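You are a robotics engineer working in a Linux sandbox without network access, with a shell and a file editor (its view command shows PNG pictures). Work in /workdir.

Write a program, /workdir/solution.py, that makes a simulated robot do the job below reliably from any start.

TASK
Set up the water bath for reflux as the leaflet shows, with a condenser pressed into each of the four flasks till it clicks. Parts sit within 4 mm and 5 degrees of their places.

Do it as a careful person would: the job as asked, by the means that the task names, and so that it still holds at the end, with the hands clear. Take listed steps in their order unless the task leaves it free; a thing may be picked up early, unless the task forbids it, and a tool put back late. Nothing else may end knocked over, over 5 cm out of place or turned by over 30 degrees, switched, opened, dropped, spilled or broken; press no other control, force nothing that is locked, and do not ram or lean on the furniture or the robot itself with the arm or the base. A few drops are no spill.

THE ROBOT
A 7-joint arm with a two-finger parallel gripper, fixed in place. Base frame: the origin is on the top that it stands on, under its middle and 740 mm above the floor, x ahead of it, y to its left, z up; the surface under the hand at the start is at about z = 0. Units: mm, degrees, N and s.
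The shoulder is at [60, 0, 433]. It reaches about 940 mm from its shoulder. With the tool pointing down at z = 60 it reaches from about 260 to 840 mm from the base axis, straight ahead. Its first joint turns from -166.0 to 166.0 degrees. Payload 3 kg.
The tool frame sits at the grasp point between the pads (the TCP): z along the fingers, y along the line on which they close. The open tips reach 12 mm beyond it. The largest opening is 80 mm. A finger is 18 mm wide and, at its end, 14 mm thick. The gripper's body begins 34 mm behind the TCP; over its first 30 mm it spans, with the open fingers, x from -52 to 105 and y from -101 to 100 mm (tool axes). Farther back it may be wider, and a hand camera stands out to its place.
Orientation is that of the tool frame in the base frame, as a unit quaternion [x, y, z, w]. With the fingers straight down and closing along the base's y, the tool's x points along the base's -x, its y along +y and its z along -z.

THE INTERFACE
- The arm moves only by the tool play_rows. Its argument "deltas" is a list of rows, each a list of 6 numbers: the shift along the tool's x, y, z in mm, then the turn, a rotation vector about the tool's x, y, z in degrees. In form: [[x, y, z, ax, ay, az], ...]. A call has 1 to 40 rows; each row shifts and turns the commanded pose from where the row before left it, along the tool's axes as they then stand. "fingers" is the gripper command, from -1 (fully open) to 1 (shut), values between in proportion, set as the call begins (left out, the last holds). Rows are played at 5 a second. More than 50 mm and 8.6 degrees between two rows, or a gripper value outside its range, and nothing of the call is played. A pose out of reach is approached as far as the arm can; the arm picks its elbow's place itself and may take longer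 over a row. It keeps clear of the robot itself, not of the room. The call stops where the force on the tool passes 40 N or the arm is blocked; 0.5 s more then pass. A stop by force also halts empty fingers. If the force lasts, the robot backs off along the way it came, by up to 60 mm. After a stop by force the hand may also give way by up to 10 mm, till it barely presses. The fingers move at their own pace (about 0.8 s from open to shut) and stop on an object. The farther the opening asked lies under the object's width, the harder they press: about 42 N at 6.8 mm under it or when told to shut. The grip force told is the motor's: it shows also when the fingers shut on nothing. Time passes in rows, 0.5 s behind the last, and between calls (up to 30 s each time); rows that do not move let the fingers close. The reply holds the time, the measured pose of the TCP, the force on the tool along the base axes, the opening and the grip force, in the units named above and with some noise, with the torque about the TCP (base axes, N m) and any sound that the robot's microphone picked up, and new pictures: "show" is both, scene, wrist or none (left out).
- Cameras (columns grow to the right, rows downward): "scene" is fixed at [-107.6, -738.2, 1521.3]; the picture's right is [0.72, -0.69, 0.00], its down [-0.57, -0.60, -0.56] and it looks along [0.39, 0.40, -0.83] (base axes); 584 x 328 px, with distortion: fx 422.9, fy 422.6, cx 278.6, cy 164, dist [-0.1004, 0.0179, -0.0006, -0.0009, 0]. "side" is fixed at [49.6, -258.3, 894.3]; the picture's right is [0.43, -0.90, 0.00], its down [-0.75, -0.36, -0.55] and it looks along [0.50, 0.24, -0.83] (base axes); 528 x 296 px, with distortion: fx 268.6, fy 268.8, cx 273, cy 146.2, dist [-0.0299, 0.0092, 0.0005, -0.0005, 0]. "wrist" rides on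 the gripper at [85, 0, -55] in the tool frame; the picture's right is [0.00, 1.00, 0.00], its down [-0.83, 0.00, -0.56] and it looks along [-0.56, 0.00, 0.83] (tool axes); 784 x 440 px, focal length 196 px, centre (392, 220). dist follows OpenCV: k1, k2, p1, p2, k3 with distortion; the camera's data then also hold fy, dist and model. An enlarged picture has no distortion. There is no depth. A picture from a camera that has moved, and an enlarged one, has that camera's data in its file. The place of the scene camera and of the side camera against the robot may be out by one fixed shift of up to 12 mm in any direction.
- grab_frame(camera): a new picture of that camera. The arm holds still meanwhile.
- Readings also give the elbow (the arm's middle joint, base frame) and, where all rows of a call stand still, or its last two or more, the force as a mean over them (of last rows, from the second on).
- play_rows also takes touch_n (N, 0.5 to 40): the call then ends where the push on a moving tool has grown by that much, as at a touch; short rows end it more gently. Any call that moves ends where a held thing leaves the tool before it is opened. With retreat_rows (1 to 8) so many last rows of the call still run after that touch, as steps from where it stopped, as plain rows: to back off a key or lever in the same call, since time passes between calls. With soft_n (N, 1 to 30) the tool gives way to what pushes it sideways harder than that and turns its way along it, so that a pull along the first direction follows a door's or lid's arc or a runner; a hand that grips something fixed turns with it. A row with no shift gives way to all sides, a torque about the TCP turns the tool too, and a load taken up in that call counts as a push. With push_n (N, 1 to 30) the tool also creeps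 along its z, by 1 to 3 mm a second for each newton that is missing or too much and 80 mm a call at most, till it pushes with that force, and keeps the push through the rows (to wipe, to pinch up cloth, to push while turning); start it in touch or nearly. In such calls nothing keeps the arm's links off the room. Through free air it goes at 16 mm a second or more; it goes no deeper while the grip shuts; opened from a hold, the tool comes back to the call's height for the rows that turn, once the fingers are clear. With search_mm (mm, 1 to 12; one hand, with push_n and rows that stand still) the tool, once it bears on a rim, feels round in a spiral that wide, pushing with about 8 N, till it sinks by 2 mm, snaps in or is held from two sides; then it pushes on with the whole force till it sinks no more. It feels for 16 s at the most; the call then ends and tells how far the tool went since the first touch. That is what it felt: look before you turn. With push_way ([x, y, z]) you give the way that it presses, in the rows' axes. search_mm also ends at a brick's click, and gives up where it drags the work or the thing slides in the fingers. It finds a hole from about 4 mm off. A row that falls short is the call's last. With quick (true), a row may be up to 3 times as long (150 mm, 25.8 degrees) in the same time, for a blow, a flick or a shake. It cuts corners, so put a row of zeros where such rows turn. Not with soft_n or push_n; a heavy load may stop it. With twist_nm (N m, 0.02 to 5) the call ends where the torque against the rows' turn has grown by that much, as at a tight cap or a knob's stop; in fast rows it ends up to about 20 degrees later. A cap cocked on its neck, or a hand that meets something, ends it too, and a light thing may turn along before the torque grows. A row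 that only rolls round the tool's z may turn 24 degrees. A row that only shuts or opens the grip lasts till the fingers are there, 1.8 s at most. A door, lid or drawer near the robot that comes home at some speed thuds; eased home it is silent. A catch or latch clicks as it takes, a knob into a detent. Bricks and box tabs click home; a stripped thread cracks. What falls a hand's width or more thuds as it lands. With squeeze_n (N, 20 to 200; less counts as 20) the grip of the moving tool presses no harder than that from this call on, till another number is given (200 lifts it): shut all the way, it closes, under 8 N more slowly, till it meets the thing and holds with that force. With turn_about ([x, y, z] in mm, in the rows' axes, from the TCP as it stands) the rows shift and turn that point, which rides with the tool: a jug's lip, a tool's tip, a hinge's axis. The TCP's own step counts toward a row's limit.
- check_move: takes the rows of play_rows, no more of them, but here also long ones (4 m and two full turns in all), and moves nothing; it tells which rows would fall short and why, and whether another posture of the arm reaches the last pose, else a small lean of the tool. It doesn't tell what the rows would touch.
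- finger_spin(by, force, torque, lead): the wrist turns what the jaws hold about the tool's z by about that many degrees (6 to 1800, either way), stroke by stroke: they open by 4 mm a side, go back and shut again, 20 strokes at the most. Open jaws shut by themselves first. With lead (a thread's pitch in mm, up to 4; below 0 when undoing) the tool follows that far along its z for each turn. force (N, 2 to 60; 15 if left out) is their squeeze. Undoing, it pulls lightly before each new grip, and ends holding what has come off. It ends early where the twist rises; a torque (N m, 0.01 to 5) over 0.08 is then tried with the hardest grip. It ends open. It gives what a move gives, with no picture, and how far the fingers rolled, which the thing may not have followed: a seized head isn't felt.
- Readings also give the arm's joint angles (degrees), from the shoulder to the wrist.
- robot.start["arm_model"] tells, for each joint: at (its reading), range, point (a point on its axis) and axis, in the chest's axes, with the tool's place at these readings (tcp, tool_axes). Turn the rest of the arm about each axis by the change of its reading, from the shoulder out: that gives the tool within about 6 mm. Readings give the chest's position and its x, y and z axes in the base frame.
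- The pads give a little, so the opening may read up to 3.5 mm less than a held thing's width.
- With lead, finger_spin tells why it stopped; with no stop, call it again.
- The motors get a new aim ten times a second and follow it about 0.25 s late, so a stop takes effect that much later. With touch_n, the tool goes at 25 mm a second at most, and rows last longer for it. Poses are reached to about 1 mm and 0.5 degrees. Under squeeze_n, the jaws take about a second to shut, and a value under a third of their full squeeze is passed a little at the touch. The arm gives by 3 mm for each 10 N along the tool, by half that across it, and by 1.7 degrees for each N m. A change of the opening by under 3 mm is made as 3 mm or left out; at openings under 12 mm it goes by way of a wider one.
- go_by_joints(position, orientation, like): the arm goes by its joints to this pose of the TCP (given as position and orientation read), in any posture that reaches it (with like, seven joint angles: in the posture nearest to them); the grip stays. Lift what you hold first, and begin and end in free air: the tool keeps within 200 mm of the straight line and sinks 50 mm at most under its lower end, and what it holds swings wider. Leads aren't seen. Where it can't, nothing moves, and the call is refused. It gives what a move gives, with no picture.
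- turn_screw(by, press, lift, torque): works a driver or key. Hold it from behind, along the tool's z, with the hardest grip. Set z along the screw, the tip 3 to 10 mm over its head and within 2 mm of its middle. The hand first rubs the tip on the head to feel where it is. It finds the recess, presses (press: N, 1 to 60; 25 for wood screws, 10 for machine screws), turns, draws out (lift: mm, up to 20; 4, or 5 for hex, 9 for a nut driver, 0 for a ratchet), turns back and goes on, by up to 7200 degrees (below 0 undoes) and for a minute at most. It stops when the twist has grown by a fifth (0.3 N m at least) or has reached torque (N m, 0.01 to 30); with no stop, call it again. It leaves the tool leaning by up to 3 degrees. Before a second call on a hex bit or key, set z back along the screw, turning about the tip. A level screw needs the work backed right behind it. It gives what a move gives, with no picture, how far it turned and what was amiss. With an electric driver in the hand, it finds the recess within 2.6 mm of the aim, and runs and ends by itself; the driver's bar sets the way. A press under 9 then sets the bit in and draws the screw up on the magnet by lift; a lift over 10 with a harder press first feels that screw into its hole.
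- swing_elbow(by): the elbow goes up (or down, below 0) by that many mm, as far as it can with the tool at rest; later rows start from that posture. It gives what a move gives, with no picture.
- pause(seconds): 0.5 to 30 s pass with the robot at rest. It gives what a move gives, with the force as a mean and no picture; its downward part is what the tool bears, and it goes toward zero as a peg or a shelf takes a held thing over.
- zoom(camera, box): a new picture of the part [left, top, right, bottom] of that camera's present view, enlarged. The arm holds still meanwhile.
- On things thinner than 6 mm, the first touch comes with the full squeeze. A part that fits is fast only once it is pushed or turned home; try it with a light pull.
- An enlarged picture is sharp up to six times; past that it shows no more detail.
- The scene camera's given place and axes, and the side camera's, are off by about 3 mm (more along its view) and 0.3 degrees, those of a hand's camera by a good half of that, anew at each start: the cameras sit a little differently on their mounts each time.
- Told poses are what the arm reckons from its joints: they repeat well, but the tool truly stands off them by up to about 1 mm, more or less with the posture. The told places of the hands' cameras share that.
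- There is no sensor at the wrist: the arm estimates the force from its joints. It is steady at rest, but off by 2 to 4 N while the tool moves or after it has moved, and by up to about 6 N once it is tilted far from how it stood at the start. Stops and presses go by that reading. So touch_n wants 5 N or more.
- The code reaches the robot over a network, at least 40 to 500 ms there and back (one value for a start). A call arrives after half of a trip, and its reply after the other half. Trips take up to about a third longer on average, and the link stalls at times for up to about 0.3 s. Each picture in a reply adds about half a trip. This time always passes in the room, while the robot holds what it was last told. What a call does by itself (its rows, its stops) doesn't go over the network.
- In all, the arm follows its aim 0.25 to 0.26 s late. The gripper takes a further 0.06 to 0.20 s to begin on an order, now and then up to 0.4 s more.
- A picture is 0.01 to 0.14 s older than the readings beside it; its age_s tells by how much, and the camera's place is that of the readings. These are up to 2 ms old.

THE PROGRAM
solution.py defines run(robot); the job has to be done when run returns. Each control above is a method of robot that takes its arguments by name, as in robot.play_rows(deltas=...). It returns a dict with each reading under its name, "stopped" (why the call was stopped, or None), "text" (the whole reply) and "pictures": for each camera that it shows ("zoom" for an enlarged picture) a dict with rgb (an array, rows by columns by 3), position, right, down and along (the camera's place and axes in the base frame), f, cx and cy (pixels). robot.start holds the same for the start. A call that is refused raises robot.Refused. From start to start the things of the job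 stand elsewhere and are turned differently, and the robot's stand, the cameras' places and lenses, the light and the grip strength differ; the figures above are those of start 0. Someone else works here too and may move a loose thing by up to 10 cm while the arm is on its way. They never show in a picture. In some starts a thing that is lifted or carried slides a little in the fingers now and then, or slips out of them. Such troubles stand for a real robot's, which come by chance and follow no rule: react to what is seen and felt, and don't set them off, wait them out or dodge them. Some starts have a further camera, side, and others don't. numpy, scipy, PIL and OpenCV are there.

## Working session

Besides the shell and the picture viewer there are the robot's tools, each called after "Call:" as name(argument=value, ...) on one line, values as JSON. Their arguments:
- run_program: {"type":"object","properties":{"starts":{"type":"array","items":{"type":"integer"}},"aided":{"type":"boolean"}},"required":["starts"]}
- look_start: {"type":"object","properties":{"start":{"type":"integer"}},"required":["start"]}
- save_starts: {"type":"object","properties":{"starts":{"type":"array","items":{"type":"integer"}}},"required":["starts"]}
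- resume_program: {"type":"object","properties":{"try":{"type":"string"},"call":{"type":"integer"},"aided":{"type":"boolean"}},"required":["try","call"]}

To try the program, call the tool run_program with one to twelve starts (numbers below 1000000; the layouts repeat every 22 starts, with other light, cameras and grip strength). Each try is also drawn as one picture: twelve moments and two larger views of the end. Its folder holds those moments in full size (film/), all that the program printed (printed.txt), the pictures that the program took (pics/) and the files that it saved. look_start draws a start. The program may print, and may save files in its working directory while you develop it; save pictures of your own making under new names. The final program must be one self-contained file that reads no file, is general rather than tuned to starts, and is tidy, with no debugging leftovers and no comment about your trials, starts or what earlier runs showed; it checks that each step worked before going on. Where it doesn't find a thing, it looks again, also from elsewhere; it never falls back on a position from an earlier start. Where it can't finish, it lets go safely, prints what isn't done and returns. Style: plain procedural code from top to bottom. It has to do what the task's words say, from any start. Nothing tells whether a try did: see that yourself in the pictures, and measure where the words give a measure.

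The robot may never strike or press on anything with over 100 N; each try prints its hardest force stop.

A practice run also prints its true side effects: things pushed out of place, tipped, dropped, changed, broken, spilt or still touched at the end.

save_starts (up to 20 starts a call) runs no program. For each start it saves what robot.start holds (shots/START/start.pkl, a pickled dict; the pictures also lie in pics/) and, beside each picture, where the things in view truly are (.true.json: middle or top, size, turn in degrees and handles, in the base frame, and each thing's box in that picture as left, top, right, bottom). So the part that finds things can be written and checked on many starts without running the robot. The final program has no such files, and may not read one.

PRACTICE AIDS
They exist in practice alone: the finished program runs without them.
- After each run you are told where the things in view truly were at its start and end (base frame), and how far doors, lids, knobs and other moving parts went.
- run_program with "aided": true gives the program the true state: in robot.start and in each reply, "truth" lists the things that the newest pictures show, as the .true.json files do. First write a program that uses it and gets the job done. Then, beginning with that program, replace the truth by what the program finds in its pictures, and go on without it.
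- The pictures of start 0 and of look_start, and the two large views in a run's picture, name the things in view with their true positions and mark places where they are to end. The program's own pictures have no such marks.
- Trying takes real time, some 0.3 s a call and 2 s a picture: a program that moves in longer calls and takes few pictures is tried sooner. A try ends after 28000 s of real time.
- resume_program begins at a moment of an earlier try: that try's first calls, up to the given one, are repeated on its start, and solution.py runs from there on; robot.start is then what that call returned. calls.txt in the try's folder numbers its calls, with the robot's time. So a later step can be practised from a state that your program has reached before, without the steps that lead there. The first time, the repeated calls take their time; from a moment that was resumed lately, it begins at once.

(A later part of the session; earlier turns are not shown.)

```bash
cd /workdir; cat dev/p1_base.py dev/p2_vision.py
```

```text
"""Sets up the water bath for reflux in the leaflet's order: rack, four flasks, cover,
thermometer and four rings, four condensers.

Units are mm, degrees and N. Frames are 4 x 4 matrices. The frame of a part lies under its
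middle. A pose of the hand is (x, y, z, yaw, tilt), and its jaws always close level.
"""
import cv2
import numpy as np
from scipy.spatial.transform import Rotation

# ---------------------------------------------------------------- the parts

RIM = 104.0                                  # height of the bath's rim
FLOOR = 26.0                                 # height of the bath's floor
BATH_OUT = (111.3, 103.4)                    # half sizes of the rim
BATH_IN = (98.2, 90.2)
SEATS = [(44.0, 44.0), (-44.0, 44.0), (44.0, -44.0), (-44.0, -44.0)]
PORT = (0.0, 76.0)                           # the thermometer's hole in the cover
# What the holder holds: the kind, its place along the holder and the height of its foot.
SLOTS = [("condenser", x, 36.0) for x in (-105.0, -55.0, -5.0, 45.0)] + [("thermometer", 100.0, 10.0)]

# Solids: (x, y, half length or radius, half width or None for a cylinder, foot, top).
SOLIDS = {
    "bath": [(104.5, 0, 6.5, 103, 0, RIM), (-104.5, 0, 6.5, 103, 0, RIM),
             (0, 96.5, 111, 6.5, 0, RIM), (0, -96.5, 111, 6.5, 0, RIM)],
    "leaflet": [(0, 335 + 8 * k, 330, 100 - 8 * k, 0, 33 * k + 33) for k in range(8)],
    "rack": [(0, 0, 96, 88, 0, 12), (0, 0, 8, None, 12, 72)],
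    "cover": [(0, 0, 107, 99, 0, 9), (0, 0, 10, None, 9, 36)],
    "flask": [(0, 0, 32, None, 0, 28), (0, 0, 27, None, 28, 50), (0, 0, 21, None, 50, 70),
              (0, 0, 15.5, None, 70, 110)],
    "ring": [(0, 0, 39, None, 0, 8), (0, 0, 22, None, 8, 23)],
    "holder": [(0, 0, 130, 40, 0, 62)],
    "condenser": [(0, 0, 11, None, 0, 26), (0, 0, 15, None, 26, 38), (0, 0, 12, None, 38, 142),
                  (0, 0, 10, None, 142, 176)],
    "thermometer": [(0, 0, 9, None, 52, 72), (0, 0, 4.5, None, 0, 181)],
}

# ---------------------------------------------------------------- frames

UPRIGHT = np.diag([-1.0, 1.0, -1.0])


def turn(axis, degrees):
    """The rotation matrices about x (0), y (1) or z (2) for one angle or an array of them."""
    a = np.radians(np.asarray(degrees, float))
    i, j = (axis + 1) % 3, (axis + 2) % 3
    out = np.zeros(a.shape + (3, 3))
    out[..., axis, axis] = 1
    out[..., i, i] = out[..., j, j] = np.cos(a)
    out[..., j, i] = np.sin(a)
    out[..., i, j] = -np.sin(a)
    return out


def frame(position, rotation=np.eye(3)):
    position = np.asarray(position, float)
    out = np.zeros(position.shape[:-1] + (4, 4))
    out[..., :3, :3] = rotation
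    out[..., :3, 3] = position
    out[..., 3, 3] = 1
    return out


def level_frame(x, y, z, yaw=0.0):
    return frame([x, y, z], turn(2, yaw))


def nudge(six):
    """A small shift (mm) and turn (degrees) as a frame."""
    return frame(six[:3], Rotation.from_rotvec(six[3:], degrees=True).as_matrix())


def carry_points(frames, points):
    return np.asarray(points, float) @ np.swapaxes(frames[..., :3, :3], -1, -2) + frames[..., None, :3, 3]


def yaw_of(f):
    return np.degrees(np.arctan2(f[1, 0], f[0, 0]))


def lean_of(f):
    return np.degrees(np.arccos(min(1.0, abs(f[2, 2]))))


def wrap(degrees, period=360.0):
    return (degrees + period / 2) % period - period / 2


def heading(degrees):
    a = np.radians(degrees)
    return np.stack([np.cos(a), np.sin(a), 0 * a], -1)


def tool_frame(pose):
    """With no tilt the fingers point down and the camera looks towards `yaw`; a tilt above
    zero swings the fingers that way too."""
    pose = np.asarray(pose, float)
    return frame(pose[..., :3], turn(2, pose[..., 3]) @ turn(1, -pose[..., 4]) @ UPRIGHT)


# ---------------------------------------------------------------- pictures

GREY, WARM, RED = 0, 1, 2                    # brightness, amber against blue, red against green
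CAMERA_IN_TOOL = frame([85, 0, -55], np.array([[0, 1, 0], [-0.8269, 0, -0.5624], [-0.5624, 0, 0.8269]]).T)


def white_of(rgb):
    """The colour that white has in a camera, from a wide picture of the room."""
    pixels = rgb[::3, ::3].reshape(-1, 3).astype(float)
    pixels = pixels[(pixels.min(1) > 25) & (pixels.max(1) < 250)]
    grey = pixels.mean(1, keepdims=True)
    return np.median(pixels / grey, 0) * np.percentile(grey, 95)


def develop(raw, white, mount=np.eye(4), bloom=0.7):
    """A picture with its colours split into channels and its camera as a frame."""
    r, g, b = (raw["rgb"] / white).astype(np.float32).transpose(2, 0, 1)
    axes = Rotation.from_matrix(np.array([raw["right"], raw["down"], raw["along"]]).T).as_matrix()
    told = frame(raw["position"], axes)
    return {"layers": cv2.merge([(r + g + b) / 3, (r + g) / 2 - b, r - g]), "told": told, "camera": told @ mount,
            "f": raw["f"], "fy": raw.get("fy", raw["f"]), "centre": np.array([raw["cx"], raw["cy"]]) - 0.5,
            "dist": raw.get("dist"), "bloom": bloom, "solids": [], "hidden": np.zeros(r.shape, np.uint8)}


def project(picture, points):
    """The pixels of points given in the base frame, and their depths."""
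    local = (points - picture["camera"][:3, 3]) @ picture["camera"][:3, :3]
    depth = np.maximum(local[:, 2], 1e-3)
    u, v = local[:, 0] / depth, local[:, 1] / depth
    if picture["dist"] is not None:
        k1, k2, p1, p2, k3 = picture["dist"]
        r2 = np.minimum(u * u + v * v, 3.0)
        gain = 1 + r2 * (k1 + r2 * (k2 + r2 * k3))
        u, v = u * gain + 2 * p1 * u * v + p2 * (r2 + 2 * u * u), v * gain + p1 * (r2 + 2 * v * v) + 2 * p2 * u * v
    return np.c_[picture["f"] * u, picture["fy"] * v] + picture["centre"], depth


def in_view(picture, pixels, border=3):
    h, w = picture["hidden"].shape
    inside = (pixels >= border).all(1) & (pixels[:, 0] < w - border) & (pixels[:, 1] < h - border)
    whole = np.where(inside[:, None], pixels, 0).astype(int)
    return inside & (picture["hidden"][whole[:, 1], whole[:, 0]] == 0)


def in_sight(picture, points):
    """Which points none of the picture's solids hide."""
    rays = picture["camera"][:3, 3] - points
    length = np.linalg.norm(rays, axis=1)[:, None]
    steps = np.minimum(np.geomspace(4, 300, 50) / length, 1)
    return clearance(points[:, None] + steps[..., None] * rays[:, None], picture["solids"], enough=1.0) > -0.5


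def sample(picture, pixels):
    """The three channels at a two-dimensional array of pixels."""
    pixels = np.clip(pixels, -10, 4000).astype(np.float32)
    return cv2.remap(picture["layers"], pixels[..., 0], pixels[..., 1], cv2.INTER_LINEAR,
                     borderMode=cv2.BORDER_REPLICATE)


def box_corners(x0, x1, y0, y1, z0, z1):
    return np.array([(x, y, z) for x in (x0, x1) for y in (y0, y1) for z in (z0, z1)], float)


def hide_hand(picture, gap):
    """Marks what the hand's own body and fingers cover in a picture of the wrist camera."""
    tool = picture["camera"] @ np.linalg.inv(CAMERA_IN_TOOL)
    blocks = [box_corners(-22, 22, -110, 110, -60, -33)]
    for side in (-1, 1):
        a = gap / 2 - 1.5
        blocks.append(box_corners(-10, 10, side * a, side * (a + 18), -9, 14))
        blocks.append(np.r_[box_corners(-11, 11, side * (a + 5), side * (a + 20), -9, -8),
                            box_corners(-12, 12, side * a, side * (a + 30), -40, -24)])
    for corners in blocks:
        pixels = project(picture, carry_points(tool, corners))[0]
        cv2.fillConvexPoly(picture["hidden"], cv2.convexHull(np.clip(pixels, -2e4, 2e4).astype(np.int32)), 1)


# ---------------------------------------------------------------- outlines of the parts
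# An outline is a table with one row for each point of an edge: the point (3), the way the edge
# runs (3), the way across it (3), the channel that shows it, and whether that channel falls (1)
# or rises (-1) across it, or may do either (0).

def edge_rows(points, along, across, channel, sense):
    n = len(points)
    return np.c_[points, np.broadcast_to(along, (n, 3)), np.broadcast_to(across, (n, 3)),
                 np.full(n, channel), np.full(n, sense)]


def circle(eye, x, y, z, radius, channel, sense, part="all", count=40):
    """A level circle: all of it, or the part of it that is near to the eye or far from it."""
    out = heading(np.arange(count) * 360.0 / count)
    points = np.array([x, y, z]) + radius * out
    faces = ((eye - points) * out).sum(1) > 0
    keep = {"all": faces | ~faces, "near": faces, "far": ~faces}[part]
    return edge_rows(points, np.cross([0, 0, 1], out), out, channel, sense)[keep]


def line(start, end, across, channel, sense, count=20):
    start, end = np.array(start, float), np.array(end, float)
    return edge_rows(np.linspace(start, end, count), (end - start) / np.linalg.norm(end - start), across, channel, sense)


def rectangle(half, z, channel, sense, corner=8, count=20):
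    x, y = half
    rows = []
    for s in (-1, 1):
        rows.append(line((s * x, corner - y, z), (s * x, y - corner, z), (s, 0, 0), channel, sense, count))
        rows.append(line((corner - x, s * y, z), (x - corner, s * y, z), (0, s, 0), channel, sense, count))
    return np.vstack(rows)


def flanks(eye, low, high, channel, sense, count=10):
    """The two sides of a cone or tube between two (radius, height) pairs, as the eye sees them."""
    slope = (high[0] - low[0]) / (high[1] - low[1])
    cosine = (low[0] + slope * (eye[2] - low[1])) / max(np.hypot(eye[0], eye[1]), 1e-6)
    rows = [np.zeros((0, 11))]
    if abs(cosine) < 0.9:
        for s in (-1, 1):
            out = heading(np.degrees(np.arctan2(eye[1], eye[0]) + s * np.arccos(cosine)))
            rows.append(line(low[0] * out + [0, 0, low[1]], high[0] * out + [0, 0, high[1]], out, channel, sense, count))
    return np.vstack(rows)


def collar(eye, radius, foot, top, channel, sense, count=40):
    """The outline of a short solid cylinder seen from above."""
    return [circle(eye, 0, 0, top, radius, channel, sense, "far"), flanks(eye, (radius, foot), (radius, top), channel, sense, 4),
            circle(eye, 0, 0, foot, radius, channel, sense, "near", count)]


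def rounded(eye, rows, radius):
    """The outline of a rounded edge whose core runs along the given rows."""
    out = np.cross(rows[:, 3:6], eye - rows[:, :3])
    out *= (np.sign((out * rows[:, 6:9]).sum(1)) / np.linalg.norm(out, axis=1))[:, None]
    return np.c_[rows[:, :3] + radius * out, rows[:, 3:]]


def facing(eye, rows):
    return rows[((eye - rows[:, :3]) * rows[:, 6:9]).sum(1) > 0]


def outline(kind, eye):
    """The edges that a part shows to an eye, both in the part's frame."""
    if kind == "bath":
        rows = [rectangle(BATH_OUT, RIM, GREY, 1), rectangle(BATH_IN, RIM, GREY, -1)]
    elif kind == "rack":
        rows = [rectangle((95.3, 87.3), 2.3, GREY, 1)]
        for x, y in SEATS:
            rows += [circle(eye, x, y, 12.3, 37.3, GREY, 1, count=20), circle(eye, x, y, 12.3, 35.4, GREY, -1, count=20)]
    elif kind == "cover":
        rows = [rectangle((106.5, 98.7), 8.4, GREY, 1, 12, 12), circle(eye, *PORT, 8.8, 10.1, RED, 1, count=16)]
        rows += [circle(eye, x, y, 8.2, 35.2, GREY, -1, count=28) for x, y in SEATS]
    elif kind == "holder":
        rows = [rectangle((130, 40), 62, GREY, 1), facing(eye, rectangle((130, 40), 1, GREY, 1, count=10))]
    elif kind == "ring" and np.linalg.norm(eye) < 250:
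        rows = [circle(eye, 0, 0, 8.1, 39.6, GREY, 0), circle(eye, 0, 0, 5.2, 39.6, GREY, 0, "near"),
                circle(eye, 0, 0, 21.9, 21.8, GREY, 0), circle(eye, 0, 0, 21.9, 16.8, GREY, 0)]
    elif kind == "ring":
        rows = [circle(eye, 0, 0, 8.3, 39.5, GREY, 1), circle(eye, 0, 0, 22.1, 21.8, GREY, 1, "near"),
                circle(eye, 0, 0, 22.1, 16.8, GREY, -1)]
    elif kind == "flask":
        rows = [rounded(eye, circle(eye, 0, 0, 6.2, 26.1, GREY, 0, "near"), 4.9), circle(eye, 0, 0, 17.6, 28, WARM, 1, "far", 16),
                circle(eye, 0, 0, 83.6, 13.9, GREY, 1, "near"), flanks(eye, (13.9, 88), (13.9, 103), GREY, 1, 6),
                circle(eye, 0, 0, 106.1, 15.3, GREY, 0, "near", 24), circle(eye, 0, 0, 109.2, 15.3, GREY, 0, "far", 24),
                circle(eye, 0, 0, 109.2, 11.5, GREY, 0, count=24)]
    elif kind == "condenser":
        rows = collar(eye, 14.5, 27.6, 39.8, WARM, -1) + [circle(eye, 0, 0, 176, 9.75, GREY, 1, count=20),
                                                          circle(eye, 0, 0, 176, 7.75, GREY, -1, count=20)]
    elif kind == "thermometer":
        rows = collar(eye, 8.8, 51.5, 69.2, RED, 1, 16) + [flanks(eye, (3.45, 75), (3.45, 172), WARM, 1, 14),
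                                                           circle(eye, 0, 0, 69.2, 3.45, RED, -1, "near", 32),
                                                           circle(eye, 0, 0, 180.3, 1.9, WARM, 1, "far", 72 if eye[2] > 195 else 4)]
    return np.vstack(rows)


# ---------------------------------------------------------------- fitting outlines to pictures

def find_edges(picture, kind, place, span):
    """Looks across each point of an outline, `span` mm both ways, for the edge in the picture."""
    rows = outline(kind, (np.linalg.inv(place) @ picture["camera"])[:3, 3])
    pixels, depth = project(picture, carry_points(place, rows[:, :3]))
    seen = in_view(picture, pixels) & in_sight(picture, carry_points(place, rows[:, :3]))
    if seen.sum() < 8:
        return None
    rows, pixels, size = rows[seen], pixels[seen], depth[seen] / picture["f"]
    along = project(picture, carry_points(place, rows[:, :3] + 0.2 * rows[:, 3:6]))[0] - pixels
    across = project(picture, carry_points(place, rows[:, :3] + 0.2 * rows[:, 6:9]))[0] - pixels
    along /= np.linalg.norm(along, axis=1, keepdims=True) + 1e-9
    normal = along[:, ::-1] * [1, -1]
    normal *= np.where((normal * across).sum(1) < 0, -1, 1)[:, None]
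    reach = np.maximum(span / size, 2.5)
    step = np.maximum(reach / 10, 0.7)
    offsets = step[:, None] * np.arange(-13, 14)
    track = pixels[:, None] + offsets[..., None] * normal[:, None]
    each = np.arange(len(rows))
    profile = sum(sample(picture, track + s * along[:, None]) for s in (-1.5, 0, 1.5)) / 3
    profile = profile[each, :, rows[:, 9].astype(int)]
    signed = (profile[:, :-4] + profile[:, 1:-3] * 2 - profile[:, 3:-1] * 2 - profile[:, 4:]) / 3
    fall = np.where(rows[:, 10:] == 0, np.abs(signed), signed * rows[:, 10:])
    offsets = offsets[:, 3:-3]
    peaks = np.where((fall[:, 1:-1] >= fall[:, :-2]) & (fall[:, 1:-1] >= fall[:, 2:]), fall[:, 1:-1], 0)
    best = (np.sqrt(np.maximum(peaks, 0)) * np.exp(-(offsets / reach[:, None]) ** 2)).argmax(1)
    a, b, c = fall[each, best], fall[each, best + 1], fall[each, best + 2]
    shift = offsets[each, best] + step * np.clip(0.5 * (c - a) / np.maximum(2 * b - a - c, 1e-6), -1, 1)
    return {"points": rows[:, :3], "normal": normal, "pixels": pixels + shift[:, None] * normal, "size": size,
            "weight": np.clip((peaks[each, best] - 0.015) / 0.06, 0, 1), "shown": seen.mean(),
            "step": np.clip(signed[each, best + 1] / 0.3, -1, 1) * (rows[:, 9] == GREY)}


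def misses(picture, place, edges):
    """How far the edges found lie from the outline, in mm. Bright faces bloom into dark ones."""
    off = project(picture, carry_points(place, edges["points"]))[0] - edges["pixels"]
    return ((off * edges["normal"]).sum(1) + picture["bloom"] * edges["step"]) * edges["size"]


def agreement(picture, place, edges):
    return (np.abs(misses(picture, place, edges)) < np.maximum(0.8, 1.1 * edges["size"])) * edges["weight"]


def robust_fit(residuals, start, slack, weights, scale):
    """Moves the numbers `start` so that the residuals vanish. Residuals over `scale` count for
    nothing, and `slack` says how far each number may be expected to lie from zero."""
    x = np.array(start, float)
    free = np.flatnonzero(slack)
    for _ in range(3):
        r = residuals(x)
        slopes = np.array([(residuals(x + 0.05 * np.eye(len(x))[i]) - r) / 0.05 for i in free]).T
        w = weights * np.maximum(1 - (r / scale) ** 2, 0) ** 2
        stiff = 1 / np.asarray(slack, float)[free] ** 2
        x[free] -= np.linalg.solve(slopes.T @ (slopes * w[:, None]) + np.diag(stiff), slopes.T @ (w * r) + stiff * x[free])
    return x


def fit(picture, kind, guess, slack, span, about=None, start=np.zeros(6)):
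    """Fits a part to a picture by shifts and turns in the axes of the frame `about`, beginning
    with `start`. Returns its frame, the share of the edges in view that agree, and the share in view."""
    about = guess if about is None else about
    begun = nudge(start) @ np.linalg.inv(about) @ guess

    def placed(x):
        return about @ nudge(x) @ begun

    x = np.zeros(6)
    for width in np.geomspace(span, 1.2, 5):
        edges = find_edges(picture, kind, placed(x), width)
        if edges is None:
            return guess, 0.0, 0.0
        x = robust_fit(lambda v: misses(picture, placed(v), edges), x, slack, edges["weight"],
                       np.maximum(1.2 * width, 2.5 * edges["size"]))
    return placed(x), agreement(picture, placed(x), edges).mean(), edges["shown"]


def best_fit(picture, kind, guess, slack, starts, about=None):
    """The best of the fits from several starts. Of two that are about as good, the one nearer the guess wins."""
    best, merit = None, -np.inf
    for start in starts:
        found = fit(picture, kind, guess, slack, 4.5, about, np.array(start, float))
        worth = found[1] - min(0.004 * np.abs(start).sum(), 0.06)
        if worth > merit:
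            best, merit = found, worth
        if merit > 0.9:
            break
    return best


def refine(picture, kind, guess, span=8.0):
    """Fits a part that stands upright at a known height."""
    return fit(picture, kind, guess, [15, 15, 0, 0, 0, 0 if kind in ROUND else 6], span)


def locate(picture, kind, guess):
    """Finds a part that stands upright within about a centimetre of a guess."""
    starts = [(x, y, 0, 0, 0, 0) for x, y in ((0, 0), (6, 0), (-6, 0), (0, 6), (0, -6))]
    return best_fit(picture, kind, guess, [10, 10, 0, 0, 0, 0 if kind in ROUND else 4], starts)


def plainest(*fits):
    """The first of some fits that agrees about as well as the best of them."""
    return next(found for found in fits if found[1] > max(score for _, score, _ in fits) - 0.1)


def locate_leaning(picture, kind, guess):
    """Finds a part near a guess that may also lean, or stand higher."""
    starts = [(0, 0, z, x, y, 0) for z in (0, 4) for x, y in ((0, 0), (4, 0), (-4, 0), (0, 4), (0, -4))]
    return plainest(locate(picture, kind, guess), best_fit(picture, kind, guess, [5, 5, 5, 4, 4, 0 if kind in ROUND else 4], starts))


def locate_held(picture, kind, guess, jaws):
    """Finds a part in the hand. It may have swung about the jaws' line, the y axis of `jaws`, or slid down, or both."""
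    spin = 0 if kind in ROUND else 4
    swings = (0, 5, -5, 11, -11, 18, -18) + ((25, -25, 32, -32) if kind == "condenser" else ())

    def starts(slides, swings):
        return [(0, 0, z, 0, swing, yaw) for swing in swings for z in slides for yaw in sorted({0, spin, -spin}, key=abs)]

    return plainest(fit(picture, kind, guess, [1, 0.5, 0.3, 0.1, 0.2, spin], 3, jaws),
                    best_fit(picture, kind, guess, [1, 0.5, 0.3, 0.1, 3, spin], starts([0], swings), jaws),
                    best_fit(picture, kind, guess, [3, 1, 3, 0, 0, spin], starts([0, -5, -10, -15, -20, -25, -30, 5], [0]), jaws),
                    best_fit(picture, kind, guess, [3, 1, 3, 1, 3, spin], starts([-6, -13], swings), jaws))


# ---------------------------------------------------------------- searching a picture

ROUND = ("flask", "ring", "condenser", "thermometer")
# For each kind: the height of its foot where it waits, the height at which it is searched for,
# the channel, the grid's pitch, and the share of its outline that has to agree.
SEARCH = {"bath": (0, RIM, GREY, 4, 0.55), "rack": (0, 6, GREY, 4, 0.5), "cover": (0, 9, GREY, 4, 0.55),
          "holder": (0, 62, GREY, 4, 0.7), "ring": (0, 8, GREY, 3, 0.55), "flask": (0, 18, WARM, 3, 0.58),
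          "condenser": (36, 68, WARM, 2, 0.4), "thermometer": (10, 72, RED, 2, 0.4)}


def pattern(kind):
    """The points of a part's pattern from above, and the ways in which its channel falls there."""
    radii = {"flask": 29, "condenser": 15, "thermometer": 9, "ring": 39}
    if kind in radii:
        out = heading(np.arange(0, 360, 7.5))[:, :2]
        return radii[kind] * out, -out if kind == "condenser" else out
    rows = outline(kind, np.array([0, 0, 1e5]))
    rows = rows[(rows[:, 9] == GREY) & ((rows[:, 2] < 10) | (kind != "rack"))]
    return rows[:, :2], rows[:, 6:8] * rows[:, 10:]


def sweep(picture, kind, centre, half, count):
    """The likeliest frames of a kind of part within `half` mm of a point."""
    foot, height, channel, pitch, _ = SEARCH[kind]
    points, falls = pattern(kind)
    k = int(np.hypot(*points.T).max() / pitch) + 2
    ticks = np.arange(-int(half / pitch) - k, int(half / pitch) + k + 1) * pitch
    x, y = np.meshgrid(centre[0] + ticks, centre[1] + ticks)
    pixels = project(picture, np.c_[x.ravel(), y.ravel(), np.full(x.size, height)])[0]
    plan = cv2.GaussianBlur(sample(picture, pixels.reshape(x.shape + (2,)))[..., channel].copy(), (0, 0), 1.0)
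    slope = -np.stack(np.gradient(plan)[::-1], -1) * in_view(picture, pixels).reshape(x.shape + (1,))
    slope = (slope / (np.linalg.norm(slope, axis=-1, keepdims=True) + 0.03)).astype(np.float32)
    yaws = [0.0] if kind in ROUND else np.arange(0, 180, 4.0)
    scores = []
    for yaw in yaws:
        spin = turn(2, yaw)[:2, :2]
        cells = np.rint(points @ spin.T / pitch).astype(int) + k
        kernel = np.zeros((2 * k + 1, 2 * k + 1, 2), np.float32)
        np.add.at(kernel, (cells[:, 1], cells[:, 0]), falls @ spin.T / len(points))
        scores.append(cv2.matchTemplate(slope, kernel, cv2.TM_CCORR))
    best, which = np.max(scores, 0), np.argmax(scores, 0)
    found = []
    for _ in range(count):
        row, column = np.unravel_index(best.argmax(), best.shape)
        if best[row, column] < 0.15:
            break
        found.append(level_frame(x[row + k, column + k], y[row + k, column + k], foot, yaws[which[row, column]]))
        cv2.circle(best, (int(column), int(row)), int(min(k, 30 / pitch)), 0, -1)
    return found


def slot_colours(picture, holder):
    """How strongly each slot of the holder shows the colour of its part's collar."""
    colours = []
    for kind, x, _ in SLOTS:
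        radius, height, channel, sense = (12, 74, WARM, -1) if kind == "condenser" else (6, 78, RED, 1)
        points = carry_points(holder, radius * heading(np.arange(0, 360, 15.0)) + [x, 0, height])
        colours.append(sense * sample(picture, project(picture, points)[0][None])[..., channel].mean())
    return np.array(colours)


def detect(picture, kind, centre, half):
    """The parts of one kind that a picture shows, as (score, frame), the surest first."""
    found = []
    for guess in sweep(picture, kind, centre, half, 8):
        turns = {"rack": (0, 90), "bath": (0, 90), "cover": (0, 90, 180, 270)}.get(kind, (0,))
        fits = [refine(picture, kind, guess @ level_frame(0, 0, 0, yaw)) for yaw in turns]
        place, score, shown = max(fits, key=lambda f: f[1])
        if 0.25 < score < 0.9:
            place, score, shown = locate(picture, kind, place)
        if kind == "holder":
            place = max((place, place @ level_frame(0, 0, 0, 180)), key=lambda end: slot_colours(picture, end).sum())
            score *= slot_colours(picture, place).max() > 0.1
        if score > SEARCH[kind][4] and shown > 0.8:
            found.append((score, place))
    kept = []
    for score, place in sorted(found, key=lambda f: -f[0]):
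        if all(np.linalg.norm(place[:2, 3] - other[:2, 3]) > 1.5 * SOLIDS[kind][0][2] for _, other in kept):
            kept.append((score, place))
    return kept


def calibrate(pictures, bath):
    """Finds how the wrist camera sits on its mount, and the bath, from pictures of its rim."""
    places = [refine(picture, "bath", bath, 10.0) for picture in pictures]
    views = [(p, find_edges(p, "bath", f[0], 2.0)) for p, f in zip(pictures, places) if f[1] > 0.4]

    def residuals(x):
        return np.concatenate([misses(dict(p, camera=p["told"] @ nudge(x[:6]), bloom=x[12]), bath @ nudge(x[6:12]), e)
                               for p, e in views])

    x = np.zeros(13)
    weights = np.concatenate([e["weight"] for _, e in views])
    for scale in (30, 8, 3, 1.5, 0.8):
        x = robust_fit(residuals, x, [4, 4, 4, 0.6, 0.6, 0.6, 30, 30, 0, 0, 0, 10, 2], weights, scale)
    return nudge(x[:6]), x[12], bath @ nudge(x[6:12]), np.average(np.abs(residuals(x)) < 0.8, weights=weights)


def label_side(pictures, bath):
    """How much bluer the wall at the bath's -y is than the one at its +y."""
    blue = {-1: [0.0], 1: [0.0]}
    x, z = np.meshgrid(np.linspace(-80, 80, 17), np.linspace(30, 75, 7))
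    for picture in pictures:
        eye = (np.linalg.inv(bath) @ picture["camera"])[:3, 3]
        side = 1 if eye[1] > 0 else -1
        pixels = project(picture, carry_points(bath, np.c_[x.ravel(), np.full(x.size, side * BATH_OUT[1]), z.ravel()]))[0]
        seen = in_view(picture, pixels)
        if abs(eye[1]) > BATH_OUT[1] + 40 and seen.sum() > 30:
            blue[side].append(-sample(picture, pixels[seen][None])[..., WARM].mean())
    return max(blue[-1]) - max(blue[1])
```

```bash
cd /workdir; cat dev/p3_arm.py dev/p3b_plan.py dev/p4_move.py
```

```text
# ---------------------------------------------------------------- the arm and what is in its way

SHOULDER = np.array([60.0, 0.0, 433.0])
LINKS = [(0, 333, 0), (0, 0, -90), (0, 316, 90), (82.5, 0, 90), (-82.5, 384, -90), (0, 0, 90), (88, 0, 90)]
FLANGE = 207.0                               # from the last joint to the tool's origin
JOINT_SIGN = np.array([1, 1, 1, -1, 1, -1, 1])
JOINT_ZERO = np.array([0, 0, 0, 0, 0, 180, 45])
JOINT_LOW = np.array([-160, -62, -80, 31, -110, -29, -204])        # the ranges that are used
JOINT_HIGH = np.array([160, 97, 80, 171, 110, 170, 114])
# Balls round the forearm and the wrist: the link, the middle in its frame, the radius.
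ARM_BALLS = np.array([
    (3, 0, 0, 30, 62), (3, -82, 90, 0, 60), (4, 0, 0, -220, 62), (4, 0, 55, -170, 46), (4, 0, 80, -110, 34),
    (4, 0, 88, -55, 36), (4, 0, 0, 0, 57), (4, 0, 40, 0, 54), (4, 0, 80, 0, 53), (5, 44, 10, 0, 52),
    (5, 88, 0, 0, 50), (5, 88, 35, 0, 50), (6, 0, 0, 75, 47), (6, 40, 40, 82, 32), (6, 58, 58, 82, 28)], float)
# The bench and the robot's stand, in the form of SOLIDS: plate, pedestal, foot, column and pole.
STAND = [(0, 0, 2000, 2000, -50, 0), (-25, 38, 177, 170, 68, 100), (0, 0, 112, None, 0, 68),
         (5, 0, 105, 98, 100, 240), (60, 0, 76, None, 100, 500), (-150, 150, 35, None, 100, 1500)]


def link_frames(joints):
    """The frames of the seven links and of the tool, for an array of postures."""
    angles = joints * JOINT_SIGN + JOINT_ZERO
    frames = [level_frame(60, 0, 100)]
    for i, (a, d, twist) in enumerate(LINKS):
        fixed = frame([a, 0, 0], turn(0, twist)) @ level_frame(0, 0, d)
        frames.append(frames[-1] @ fixed @ frame(np.zeros((len(joints), 3)), turn(2, angles[:, i])))
    return np.stack(frames[1:] + [frames[-1] @ level_frame(0, 0, FLANGE, 135)], 1)


def solve_joints(joints, tools, rounds):
    """Moves each posture, as little as may be, till the tool is at its frame. Tells which got
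    there with a steady wrist: one that is both straight and twisted may flip over."""
    joints = np.clip(joints, JOINT_LOW, JOINT_HIGH).astype(float)
    for left in range(rounds, -1, -1):
        frames = link_frames(joints)
        tool = frames[:, 7]
        twist = Rotation.from_matrix(tools[:, :3, :3] @ np.swapaxes(tool[:, :3, :3], 1, 2)).as_rotvec()
        error = np.c_[tools[:, :3, 3] - tool[:, :3, 3], 200 * twist]
        there = np.linalg.norm(error, axis=1) < 0.7
        if not left or there.all():
            return joints, there & ((np.abs(joints[:, 5]) > 15) | (np.abs(joints[:, 4]) < 25))
        axes = frames[:, :7, :3, 2] * JOINT_SIGN[:, None]
        slopes = np.concatenate([np.cross(axes, tool[:, None, :3, 3] - frames[:, :7, :3, 3]), 200 * axes], -1)
        for _ in range(2):
            pull = np.linalg.solve(np.swapaxes(slopes, 1, 2) @ slopes + 40 * np.eye(6), error[..., None])
            step = np.degrees(slopes @ pull)[..., 0]
            slopes = slopes * ~(((joints >= JOINT_HIGH) & (step > 0)) | ((joints <= JOINT_LOW) & (step < 0)))[..., None]
        step *= np.minimum(1, 20 / (np.abs(step).max(1, keepdims=True) + 1e-9))
        joints = np.clip(joints + step, JOINT_LOW, JOINT_HIGH)


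def bearing(points):
    """The direction of points from the shoulder."""
    return np.degrees(np.arctan2(points[..., 1], points[..., 0] - SHOULDER[0]))


def radius_of(points):
    return np.hypot(points[..., 0] - SHOULDER[0], points[..., 1])


def yaws_at(point, step):
    """The yaws that the wrist can take at a point."""
    return bearing(np.asarray(point, float)) + np.arange(-105, 196, step)


def postures(poses, swing=0.0):
    """Postures with the elbow up, swung to one side by about `swing`; and which poses they reach."""
    seeds = np.zeros((len(poses), 7))
    far = np.clip((radius_of(poses) - 300) / 550, 0, 1)
    seeds[:, 0] = bearing(poses) - 0.6 * swing * (1 - far)
    seeds[:, 1] = 5 + 55 * far
    seeds[:, 2] = swing
    seeds[:, 3] = 145 - 75 * far
    seeds[:, 4] = -swing * far
    seeds[:, 5] = 35
    seeds[:, 6] = bearing(poses) - poses[:, 3]
    return solve_joints(seeds, tool_frame(poses), 30)


def strain(joints):
    """A cost for postures that are twisted or near the ends of the joints."""
    room = np.minimum(joints - JOINT_LOW, JOINT_HIGH - joints)
    return (np.maximum(1 - room / [15, 12, 15, 18, 30, 15, 20], 0) ** 2).sum(1) * 14 + np.abs(joints[:, [2, 4]]).sum(1) * 0.06


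def block_points(x, y, z, pitch=9.0):
    """Points on the faces of a block, given by its ranges."""
    ticks = [np.linspace(a, b, int(np.ceil(abs(b - a) / pitch)) + 1) for a, b in (x, y, z)]
    points = np.stack(np.meshgrid(*ticks), -1).reshape(-1, 3)
    return points[np.isclose(points[..., None], np.array([x, y, z], float)).any((1, 2))]


def hand_points(gap):
    """Points on the hand, in the tool's frame: body, side box, camera with its bracket, fingers."""
    body = block_points((-1, 1), (-102, 102), (-34, -100))
    body = np.vstack([body, block_points((-0.5, 0.5), (-102, 102), (-34, -34))])
    body[:, 0] *= np.interp(-body[:, 2], [34, 100], [20, 32])
    camera = carry_points(CAMERA_IN_TOOL, block_points((-14, 14), (-14, 14), (-25, 0)))
    blocks = [body, block_points((-53, -31), (-16, 16), (-43, -80)), camera, block_points((30, 75), (-7, 7), (-70, -92), 14)]
    for s in (-1, 1):
        blocks.append(block_points((-9, 9), (s * gap / 2, s * (gap / 2 + 14)), (12, -8)))
        blocks.append(block_points((-10, 10), (s * (gap / 2 + 6), s * (gap / 2 + 26)), (-17, -34)))
    return np.vstack(blocks)


def part_points(kind):
    """Points on a part, in its own frame."""
    points = []
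    for x, y, a, b, foot, top in SOLIDS[kind]:
        if b is None:
            points += [heading(np.arange(0, 360, 30.0)) * a + [x, y, z] for z in np.linspace(foot, top, int((top - foot) / 15) + 2)]
        else:
            points.append(block_points((x - a, x + a), (y - b, y + b), (foot, top), 12.0))
    return np.vstack(points)


def solids_of(things, stand=True):
    """The solids of some things, as (frame, solid)."""
    solids = [(np.eye(4), solid) for solid in STAND] if stand else []
    return solids + [(thing["place"], solid) for thing in things for solid in SOLIDS[thing["kind"]]]


def clearance(points, solids, radii=0.0, enough=40.0):
    """For each set of points or balls (sets x points x 3), its least distance to the solids."""
    flat = points.reshape(-1, 3)
    radii = np.broadcast_to(radii, points.shape[:2]).ravel()
    least = np.full(len(flat), enough)
    low = flat[:, 2] - radii
    for place, (x, y, a, b, foot, top) in solids:
        middle = place[:3, 3] + place[:3, :3] @ [x, y, (foot + top) / 2]
        size = np.hypot(a, b or 0) + (top - foot) / 2 * abs(1 - place[2, 2] ** 2) ** 0.5 + enough + radii.max()
        near = np.flatnonzero(low < middle[2] + (top - foot) / 2 + a * abs(1 - place[2, 2] ** 2) ** 0.5 + enough)
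        near = near[(np.abs(flat[near, :2] - middle[:2]) < size).all(1)]
        local = np.abs((flat[near] - middle) @ place[:3, :3])
        if b is None:
            out = np.c_[np.hypot(local[:, 0], local[:, 1]) - a, local[:, 2] - (top - foot) / 2]
        else:
            out = local - [a, b, (top - foot) / 2]
        distance = np.linalg.norm(np.maximum(out, 0), axis=1) + np.minimum(out.max(1), 0)
        least[near] = np.minimum(least[near], distance - radii[near])
    return least.reshape(points.shape[:2]).min(1)


def hand_clearance(poses, gap, solids):
    return clearance(carry_points(tool_frame(poses), hand_points(gap)), solids)


def arm_clearance(joints, solids):
    frames = link_frames(joints)[:, ARM_BALLS[:, 0].astype(int)]
    middles = (frames[..., :3, :3] @ ARM_BALLS[:, 1:4, None])[..., 0] + frames[..., :3, 3]
    return clearance(middles, solids, ARM_BALLS[:, 4])


def along(waypoints, step, turn_step):
    """Poses along straight legs between waypoints, without the first."""
    poses = []
    for a, b in zip(waypoints, waypoints[1:]):
        a, b = np.asarray(a, float), np.asarray(b, float)
        n = int(max(np.linalg.norm(b[:3] - a[:3]) / step, np.linalg.norm(b[3:] - a[3:]) / turn_step)) + 1
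        poses.append(np.linspace(a, b, n + 1)[1:])
    return np.vstack(poses)


def follow(joints, waypoints):
    """The postures that the arm takes along a way, or None where it cannot follow."""
    taken = [np.asarray(joints, float)]
    for pose in along(waypoints, 25, 10):
        solved, there = solve_joints(taken[-1][None], tool_frame(pose[None]), 8)
        if not there[0] or np.abs(solved[0] - taken[-1]).max() > 35:
            return None
        taken.append(solved[0])
    return np.array(taken)


def raised(pose, by):
    return np.asarray(pose, float) + [0, 0, by, 0, 0]


def at_height(pose, z):
    return np.r_[pose[:2], z, pose[3:]]


# ---------------------------------------------------------------- planning a part's way

HIGH = 385.0                                 # the fingers clear everything from this height on
PAD = 3.0                                    # the pads' middle lies this far beyond the tool's origin
STANDOFF = 60.0                              # a part is looked at from this far over its grip
FIRST_LIFT = 1.5                             # a part is lifted this far before it is eased aside
# For each kind: its width where it is held, the jaws' opening round it, the heights at which it
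# can be held (the best first), the lift that frees it, and the height over its place in the bath
# at which it is looked at in the hand.
HOLD = {"rack": dict(width=16, gap=44, heights=(60, 66), free=10, hover=104),
        "flask": dict(width=28, gap=54, heights=(89, 93, 97), free=10, hover=104),
        "cover": dict(width=20, gap=44, heights=(26, 30), free=10, hover=62),
        "ring": dict(width=44, gap=62, heights=(20, 22), free=10, hover=120),
        "thermometer": dict(width=7, gap=26, heights=(156, 162, 169, 176), free=62, hover=75),
        "condenser": dict(width=18, gap=38, heights=(153, 158, 164), free=36, hover=75)}


def grip_poses(place, grips):
    """The hand's poses on a part. A grip is (yaw, tilt, the height of the pads on the
    part, how far they stop short of its axis)."""
    yaws, tilts, heights, short = np.asarray(grips, float).T
    poses = np.c_[place[:3, 3] - (short * np.sign(tilts))[:, None] * heading(yaws), yaws, tilts]
    poses[:, :3] += heights[:, None] * place[:3, 2] - PAD * tool_frame(poses)[:, :3, 2]
    return poses


def rate(kind, place, grips, solids):
    """The costs of grips on a part at a place, endless where they cannot be had, and their postures."""
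    poses, gap = grip_poses(place, grips), HOLD[kind]["gap"]
    cost, best, room = np.full(len(poses), np.inf), np.zeros((len(poses), 7)), np.full(len(poses), np.nan)
    cramp = 0.4 * np.maximum(350 - radius_of(tool_frame(poses)[:, :3] @ [0, 0, -FLANGE, 1]), 0)
    for swing in (0, 35, -35):
        left = np.flatnonzero(~(room < -1.5))
        if not len(left):
            break
        joints, there = postures(poses[left], swing)
        left, joints = left[there], joints[there]
        new = left[np.isnan(room[left])]
        if len(new):
            own = hand_clearance(poses[new], gap, [(place, solid) for solid in SOLIDS[kind]])
            room[new] = np.where(own > 0.8, hand_clearance(poses[new], gap, solids), -np.inf)
        if len(left):
            least = np.minimum(room[left], arm_clearance(joints, solids) - 3)
            price = strain(joints) + cramp[left] + 0.02 * np.abs(poses[left, 4]) * np.maximum(25 - joints[:, 5], 0)
            price = np.where(least >= -1.5, price + 160 / np.maximum(least + 3, 1), np.inf)
            better = price < cost[left]
            cost[left[better]], best[left[better]] = price[better], joints[better]
    return cost, best


def room_at(poses, points, solids):
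    """The clearance of points that ride with the tool, for each pose."""
    return clearance(carry_points(tool_frame(poses), points), solids)


def passable(joints, way, points, solids, margin):
    """Whether the arm can follow a way with room to spare."""
    if room_at(along(way, 12, 5), points, solids).min() < margin:
        return False
    taken = follow(joints, way)
    return taken is not None and arm_clearance(taken, solids).min() > min(margin, arm_clearance(taken[:1], solids)[0] - 2)


def climb(pose, joints, points, solids):
    """Ever higher ways from a pose, each with its last posture: straight up, or aside where that is barred."""
    around = [np.array((x, y, 0)) for x in (-1, 0, 1) for y in (-1, 0, 1) if x or y]
    steps = around + [2 * step + (0, 0, 2) for step in around + [np.zeros(3, int)]]
    spin = turn(2, bearing(pose))
    room = min(room_at(pose[None], points, solids)[0], arm_clearance(joints[None], solids)[0])
    queue, seen, top = [(0.0, [pose], joints, np.zeros(3, int), room)], set(), -np.inf
    for _ in range(120):
        if not queue or top > 500:
            return
        queue.sort(key=lambda entry: -entry[0])
        cost, way, joints, cell, room = queue.pop()
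        if way[-1][2] > top:
            top = way[-1][2]
            yield way, joints
        new = np.array([step for step in steps if tuple(cell + step) not in seen])
        if not len(new):
            continue
        seen.update(tuple(cell + step) for step in new)
        poses = way[-1] + np.c_[10 * new @ spin.T, np.zeros((len(new), 2))]
        solved, there = solve_joints(np.tile(joints, (len(new), 1)), tool_frame(poses), 8)
        rooms = np.min([room_at(poses, points, solids), room_at((poses + way[-1]) / 2, points, solids),
                        arm_clearance(solved, solids)], 0)
        for i in np.flatnonzero(there & (rooms > min(7, room - 1.5)) & (np.abs(solved - joints).max(1) < 20)):
            straight = len(way) > 1 and np.allclose(np.cross(way[-1][:3] - way[-2][:3], poses[i, :3] - way[-1][:3]), 0)
            queue.append((cost + 0.5 * np.hypot(*new[i, :2]) - new[i, 2] + 4 / max(rooms[i], 4),
                          way[:len(way) - straight] + [poses[i]], solved[i], cell + new[i], max(room, rooms[i])))


def way_in(kind, pose, joints, solids):
    """The open hand's way from on high down to over a grip, the posture that it starts from,
    and the one that it reaches the grip with."""
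    points, over = hand_points(HOLD[kind]["gap"]), raised(pose, STANDOFF)
    margin = min(8, room_at(pose[None], points, solids)[0] - 1.5, arm_clearance(joints[None], solids)[0] - 4)
    if passable(joints, [pose, over], points, solids, margin):
        for way, top in climb(over, follow(joints, [pose, over])[-1], points, solids):
            if way[-1][2] >= HIGH:
                taken = follow(top, way[::-1] + [pose])
                if taken is not None and arm_clearance(taken, solids).min() > margin:
                    return way[::-1], top, taken[-1]
                break
    return None, None, None


def ease(part, solids):
    """The shift along the bench that gets a part out from under or against what stands beside it."""
    if part["place"][2, 3] > 1:
        return np.zeros(3)
    shifts = np.vstack([np.zeros(3)] + [far * heading(np.arange(0, 360, 22.5)) for far in (5, 10, 15)])
    room = clearance(carry_points(part["place"], part_points(part["kind"])) + shifts[:, None], solids[1:], enough=7.0)
    return shifts[np.argmax(room - 0.3 * np.linalg.norm(shifts, axis=1))]


def way_across(part, start, end, joints, solids):
    """The lowest way on which a part gets from its place to over the hand's pose `end`."""
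    kind = part["kind"]
    held = carry_points(np.linalg.inv(tool_frame(start)) @ part["place"], part_points(kind))
    points = np.vstack([hand_points(HOLD[kind]["width"]), held])
    eased = raised(start, FIRST_LIFT) + np.r_[ease(part, solids), 0, 0]
    clear, over = raised(eased, HOLD[kind]["free"]), raised(end, HOLD[kind]["hover"])
    taken = follow(joints, [start, eased, clear])
    for way, top in climb(clear, taken[-1], points, solids) if taken is not None else ():
        cross = [at_height(over, max(way[-1][2], over[2])), over]
        if passable(top, way[-1:] + cross[:1], points, solids, 24) and room_at(along(cross, 12, 5), points, solids).min() > 5:
            return [raised(start, FIRST_LIFT), eased] + way + cross
    return None


def pairings(part, goal, tilt, solids):
    """The grips of one tilt that serve both at a part's place and at a goal, as (cost, grip at
    the place, grip at the goal, posture at the place)."""
    kind, place = part["kind"], part["place"]
    heights = HOLD[kind]["heights"]
    yaws = yaws_at(place[:3, 3], 15 if tilt < 15 else 6)
    grips = np.stack(np.meshgrid(yaws, sorted({tilt, -tilt}), heights, (0, 5) if tilt > 15 else 0, indexing="ij"), -1).reshape(-1, 4)
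    take, joints = rate(kind, place, grips, solids)
    take += 0.5 * tilt + 0.3 * (grips[:, 1] < -15) * tilt + 6 * np.searchsorted(heights, grips[:, 2]) + grips[:, 3]
    if kind in ROUND:
        swivel, turning = wrap(bearing(goal[:3, 3]) - bearing(place[:3, 3])), 0.03 * np.abs(yaws[:, None] - yaws)
    else:
        swivel, turning = wrap(yaw_of(goal) - yaw_of(place), 180 if kind == "rack" else 360), np.where(np.eye(len(yaws)), 0, np.inf)
    ends = grips + [swivel, 0, 0, 0]
    put = np.full(len(ends), np.inf)
    needed = np.tile(np.isfinite(take).reshape(len(yaws), -1).any(0), len(yaws))
    if needed.any():
        put[needed] = rate(kind, goal, ends[needed], solids)[0]
    total = put.reshape(1, len(yaws), -1) + turning[..., None]
    cost = take + total.min(1).ravel()
    end_yaws = (yaws + swivel)[total.argmin(1).ravel()]
    return [(cost[i], grips[i], np.r_[end_yaws[i], grips[i, 1:]], joints[i]) for i in np.flatnonzero(np.isfinite(cost))]


def plans(things, part, goal):
    """Ways to take a part to a goal, the best first."""
    kind = part["kind"]
    solids = solids_of([thing for thing in things if thing is not part])
    options = []
    for tilt in (0, 7, 14, 19, 23, 27, 30, 33, 37, 41, 46, 51, 56, np.inf):
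        options.sort(key=lambda option: -option[0])
        for _ in range(3 if tilt < np.inf else 25):
            if not options or options[-1][0] > 0.5 * tilt + 32:
                break
            cost, grip, end_grip, joints = options.pop()
            start, end = grip_poses(part["place"], [grip])[0], grip_poses(goal, [end_grip])[0]
            down, top, joints = way_in(kind, start, joints, solids)
            across = down and way_across(part, start, end, joints, solids)
            if across:
                yield {"grip": grip, "down": down, "joints": top, "across": across, "cost": cost, "start": start}
        if tilt < np.inf:
            options += pairings(part, goal, tilt, solids)


# ---------------------------------------------------------------- moving and looking


class Trouble(Exception):
    """A step has not worked."""


class OutOfReach(Trouble):
    """The hand cannot get to a part."""


def heed(job, reply):
    job["reply"] = reply
    job["tool"] = frame(reply["position"], Rotation.from_quat(reply["orientation"]).as_matrix())
    job["joints"] = np.array(reply["joint angles"], float)
    job["clicks"] += any(word in str(reply.get("heard")) for word in ("snap", "click"))
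    return reply


def true_pose(job):
    """The pose that the hand is at, with its yaw counted as the wrist has turned."""
    tool = job["tool"]
    yaw = np.degrees(np.arctan2(-tool[0, 1], tool[1, 1]))
    near = job["pose"][3] if "pose" in job else bearing(tool[:3, 3]) - job["joints"][6]
    return np.r_[tool[:3, 3], near + wrap(yaw - near), np.degrees(np.arctan2(tool[:3, 2] @ heading(yaw), -tool[2, 2]))]


def rows_along(start, poses):
    frames = [start] + list(tool_frame(poses))
    steps = [np.linalg.inv(a) @ b for a, b in zip(frames, frames[1:])]
    return [np.r_[s[:3, 3], Rotation.from_matrix(s[:3, :3]).as_rotvec(degrees=True)].tolist() for s in steps]


def travel(job, waypoints, speed=200.0, **options):
    """Moves the hand through waypoints. Returns why it was stopped, or None."""
    poses = along([job["pose"]] + list(waypoints), speed / 5, min(7.5, speed / 16))
    for first in range(0, len(poses), 40):
        batch = poses[first:first + 40]
        reply = heed(job, job["robot"].play_rows(deltas=rows_along(job["aim"], batch), **options))
        job["pose"], job["aim"] = batch[-1], tool_frame(batch[-1])
        if reply["stopped"] or np.linalg.norm(job["tool"][:3, 3] - batch[-1, :3]) > 12:
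            job["pose"], job["aim"] = true_pose(job), job["tool"]
            return reply["stopped"] or "the arm fell short"
    return None


def glide(job, waypoints, speed=200.0, **options):
    """Moves the hand through free air and lets it come to rest."""
    stopped = travel(job, list(waypoints) + [waypoints[-1]], speed, **options)
    if stopped:
        raise Trouble(stopped)


def set_jaws(job, gap):
    """A jolt can halt the fingers, so the order is repeated till it has run through."""
    for _ in range(3):
        if not travel(job, [job["pose"]], fingers=1 - gap / 40):
            return


def in_reach(job, waypoints):
    rows = rows_along(job["aim"], along([job["pose"]] + list(waypoints), 70, 20))
    text = job["robot"].check_move(deltas=rows[:40])["text"]
    note(job, "check", text=text if "every row is in reach" not in text else None)
    return "every row is in reach" in text


def swing_to(job, pose, joints):
    """Goes from one high pose to another by the joints."""
    tool = tool_frame(pose)
    try:
        reply = heed(job, job["robot"].go_by_joints(position=tool[:3, 3].tolist(), like=np.asarray(joints).tolist(),
                                                    orientation=Rotation.from_matrix(tool[:3, :3]).as_quat().tolist()))
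    except job["robot"].Refused as why:
        raise Trouble(str(why))
    job["pose"], job["aim"] = np.array(pose, float), tool
    if reply["stopped"]:
        job["pose"], job["aim"] = true_pose(job), job["tool"]
        raise Trouble(reply["stopped"])


def snap(job, points=None, zoom=1.0):
    """A picture from the wrist camera: the whole view, or enlarged as far as shows the points."""
    if points is None:
        raw = job["robot"].grab_frame(camera="wrist")["pictures"]["wrist"]
    else:
        lens = job["lens"]
        pixels = project(dict(lens, camera=job["tool"] @ CAMERA_IN_TOOL @ job["mount"]), np.asarray(points, float))[0]
        whole = np.array(lens["hidden"].shape[::-1], float)
        low, high = np.clip(pixels.min(0) - 4, 0, whole), np.clip(pixels.max(0) + 4, 0, whole)
        half = whole / 2 * np.clip(((high - low) / whole).max(), 1 / 6, 0.95 / zoom)
        middle = np.clip((low + high) / 2, half, whole - half)
        raw = job["robot"].zoom(camera="wrist", box=np.r_[middle - half, middle + half].tolist())["pictures"]["zoom"]
    picture = develop(raw, job["white"], job["mount"], job["bloom"])
    hide_hand(picture, job["reply"]["finger_gap"])
    return picture


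def patch(point, half):
    return box_corners(-half, half, -half, half, 0, 0) + point


def view(job, target, slant, yaw=None, height=HIGH):
    """Takes the camera to where it sees a point `slant` degrees from the vertical, looking
    towards `yaw` if that is given and can be done."""
    yaws, tilts, slants = (a.ravel() for a in np.meshgrid(yaws_at(target, 15), [0, -12, -24, 12], slant + np.array([0, 10, 20, -12])))
    poses = np.c_[np.zeros((len(yaws), 2)), np.full(len(yaws), height), yaws, tilts]
    eyes = (tool_frame(poses) @ CAMERA_IN_TOOL)[:, :3, 3]
    back = (eyes[:, 2] - target[2]) * np.tan(np.radians(slants))
    poses[:, :2] = (target - back[:, None] * heading(yaws) - eyes)[:, :2]
    joints, there = postures(poses)
    cost = strain(joints) + np.abs(tilts) * 0.2 + np.abs(slants - slant) * 0.5
    cost += np.maximum(np.abs(slants - tilts - 22) - 14, 0)
    cost += np.abs(joints - job["joints"]).max(1) * 0.04 if yaw is None else np.abs(wrap(yaws - yaw)) * 0.5
    there &= hand_clearance(poses, 80, solids_of([])) > 20
    for i in np.flatnonzero(there)[np.argsort(cost[there])][:4]:
        try:
            swing_to(job, poses[i], joints[i])
            return heed(job, job["robot"].pause(seconds=0.5))
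        except Trouble:
            continue
    raise Trouble("no place to look from is in reach")
```

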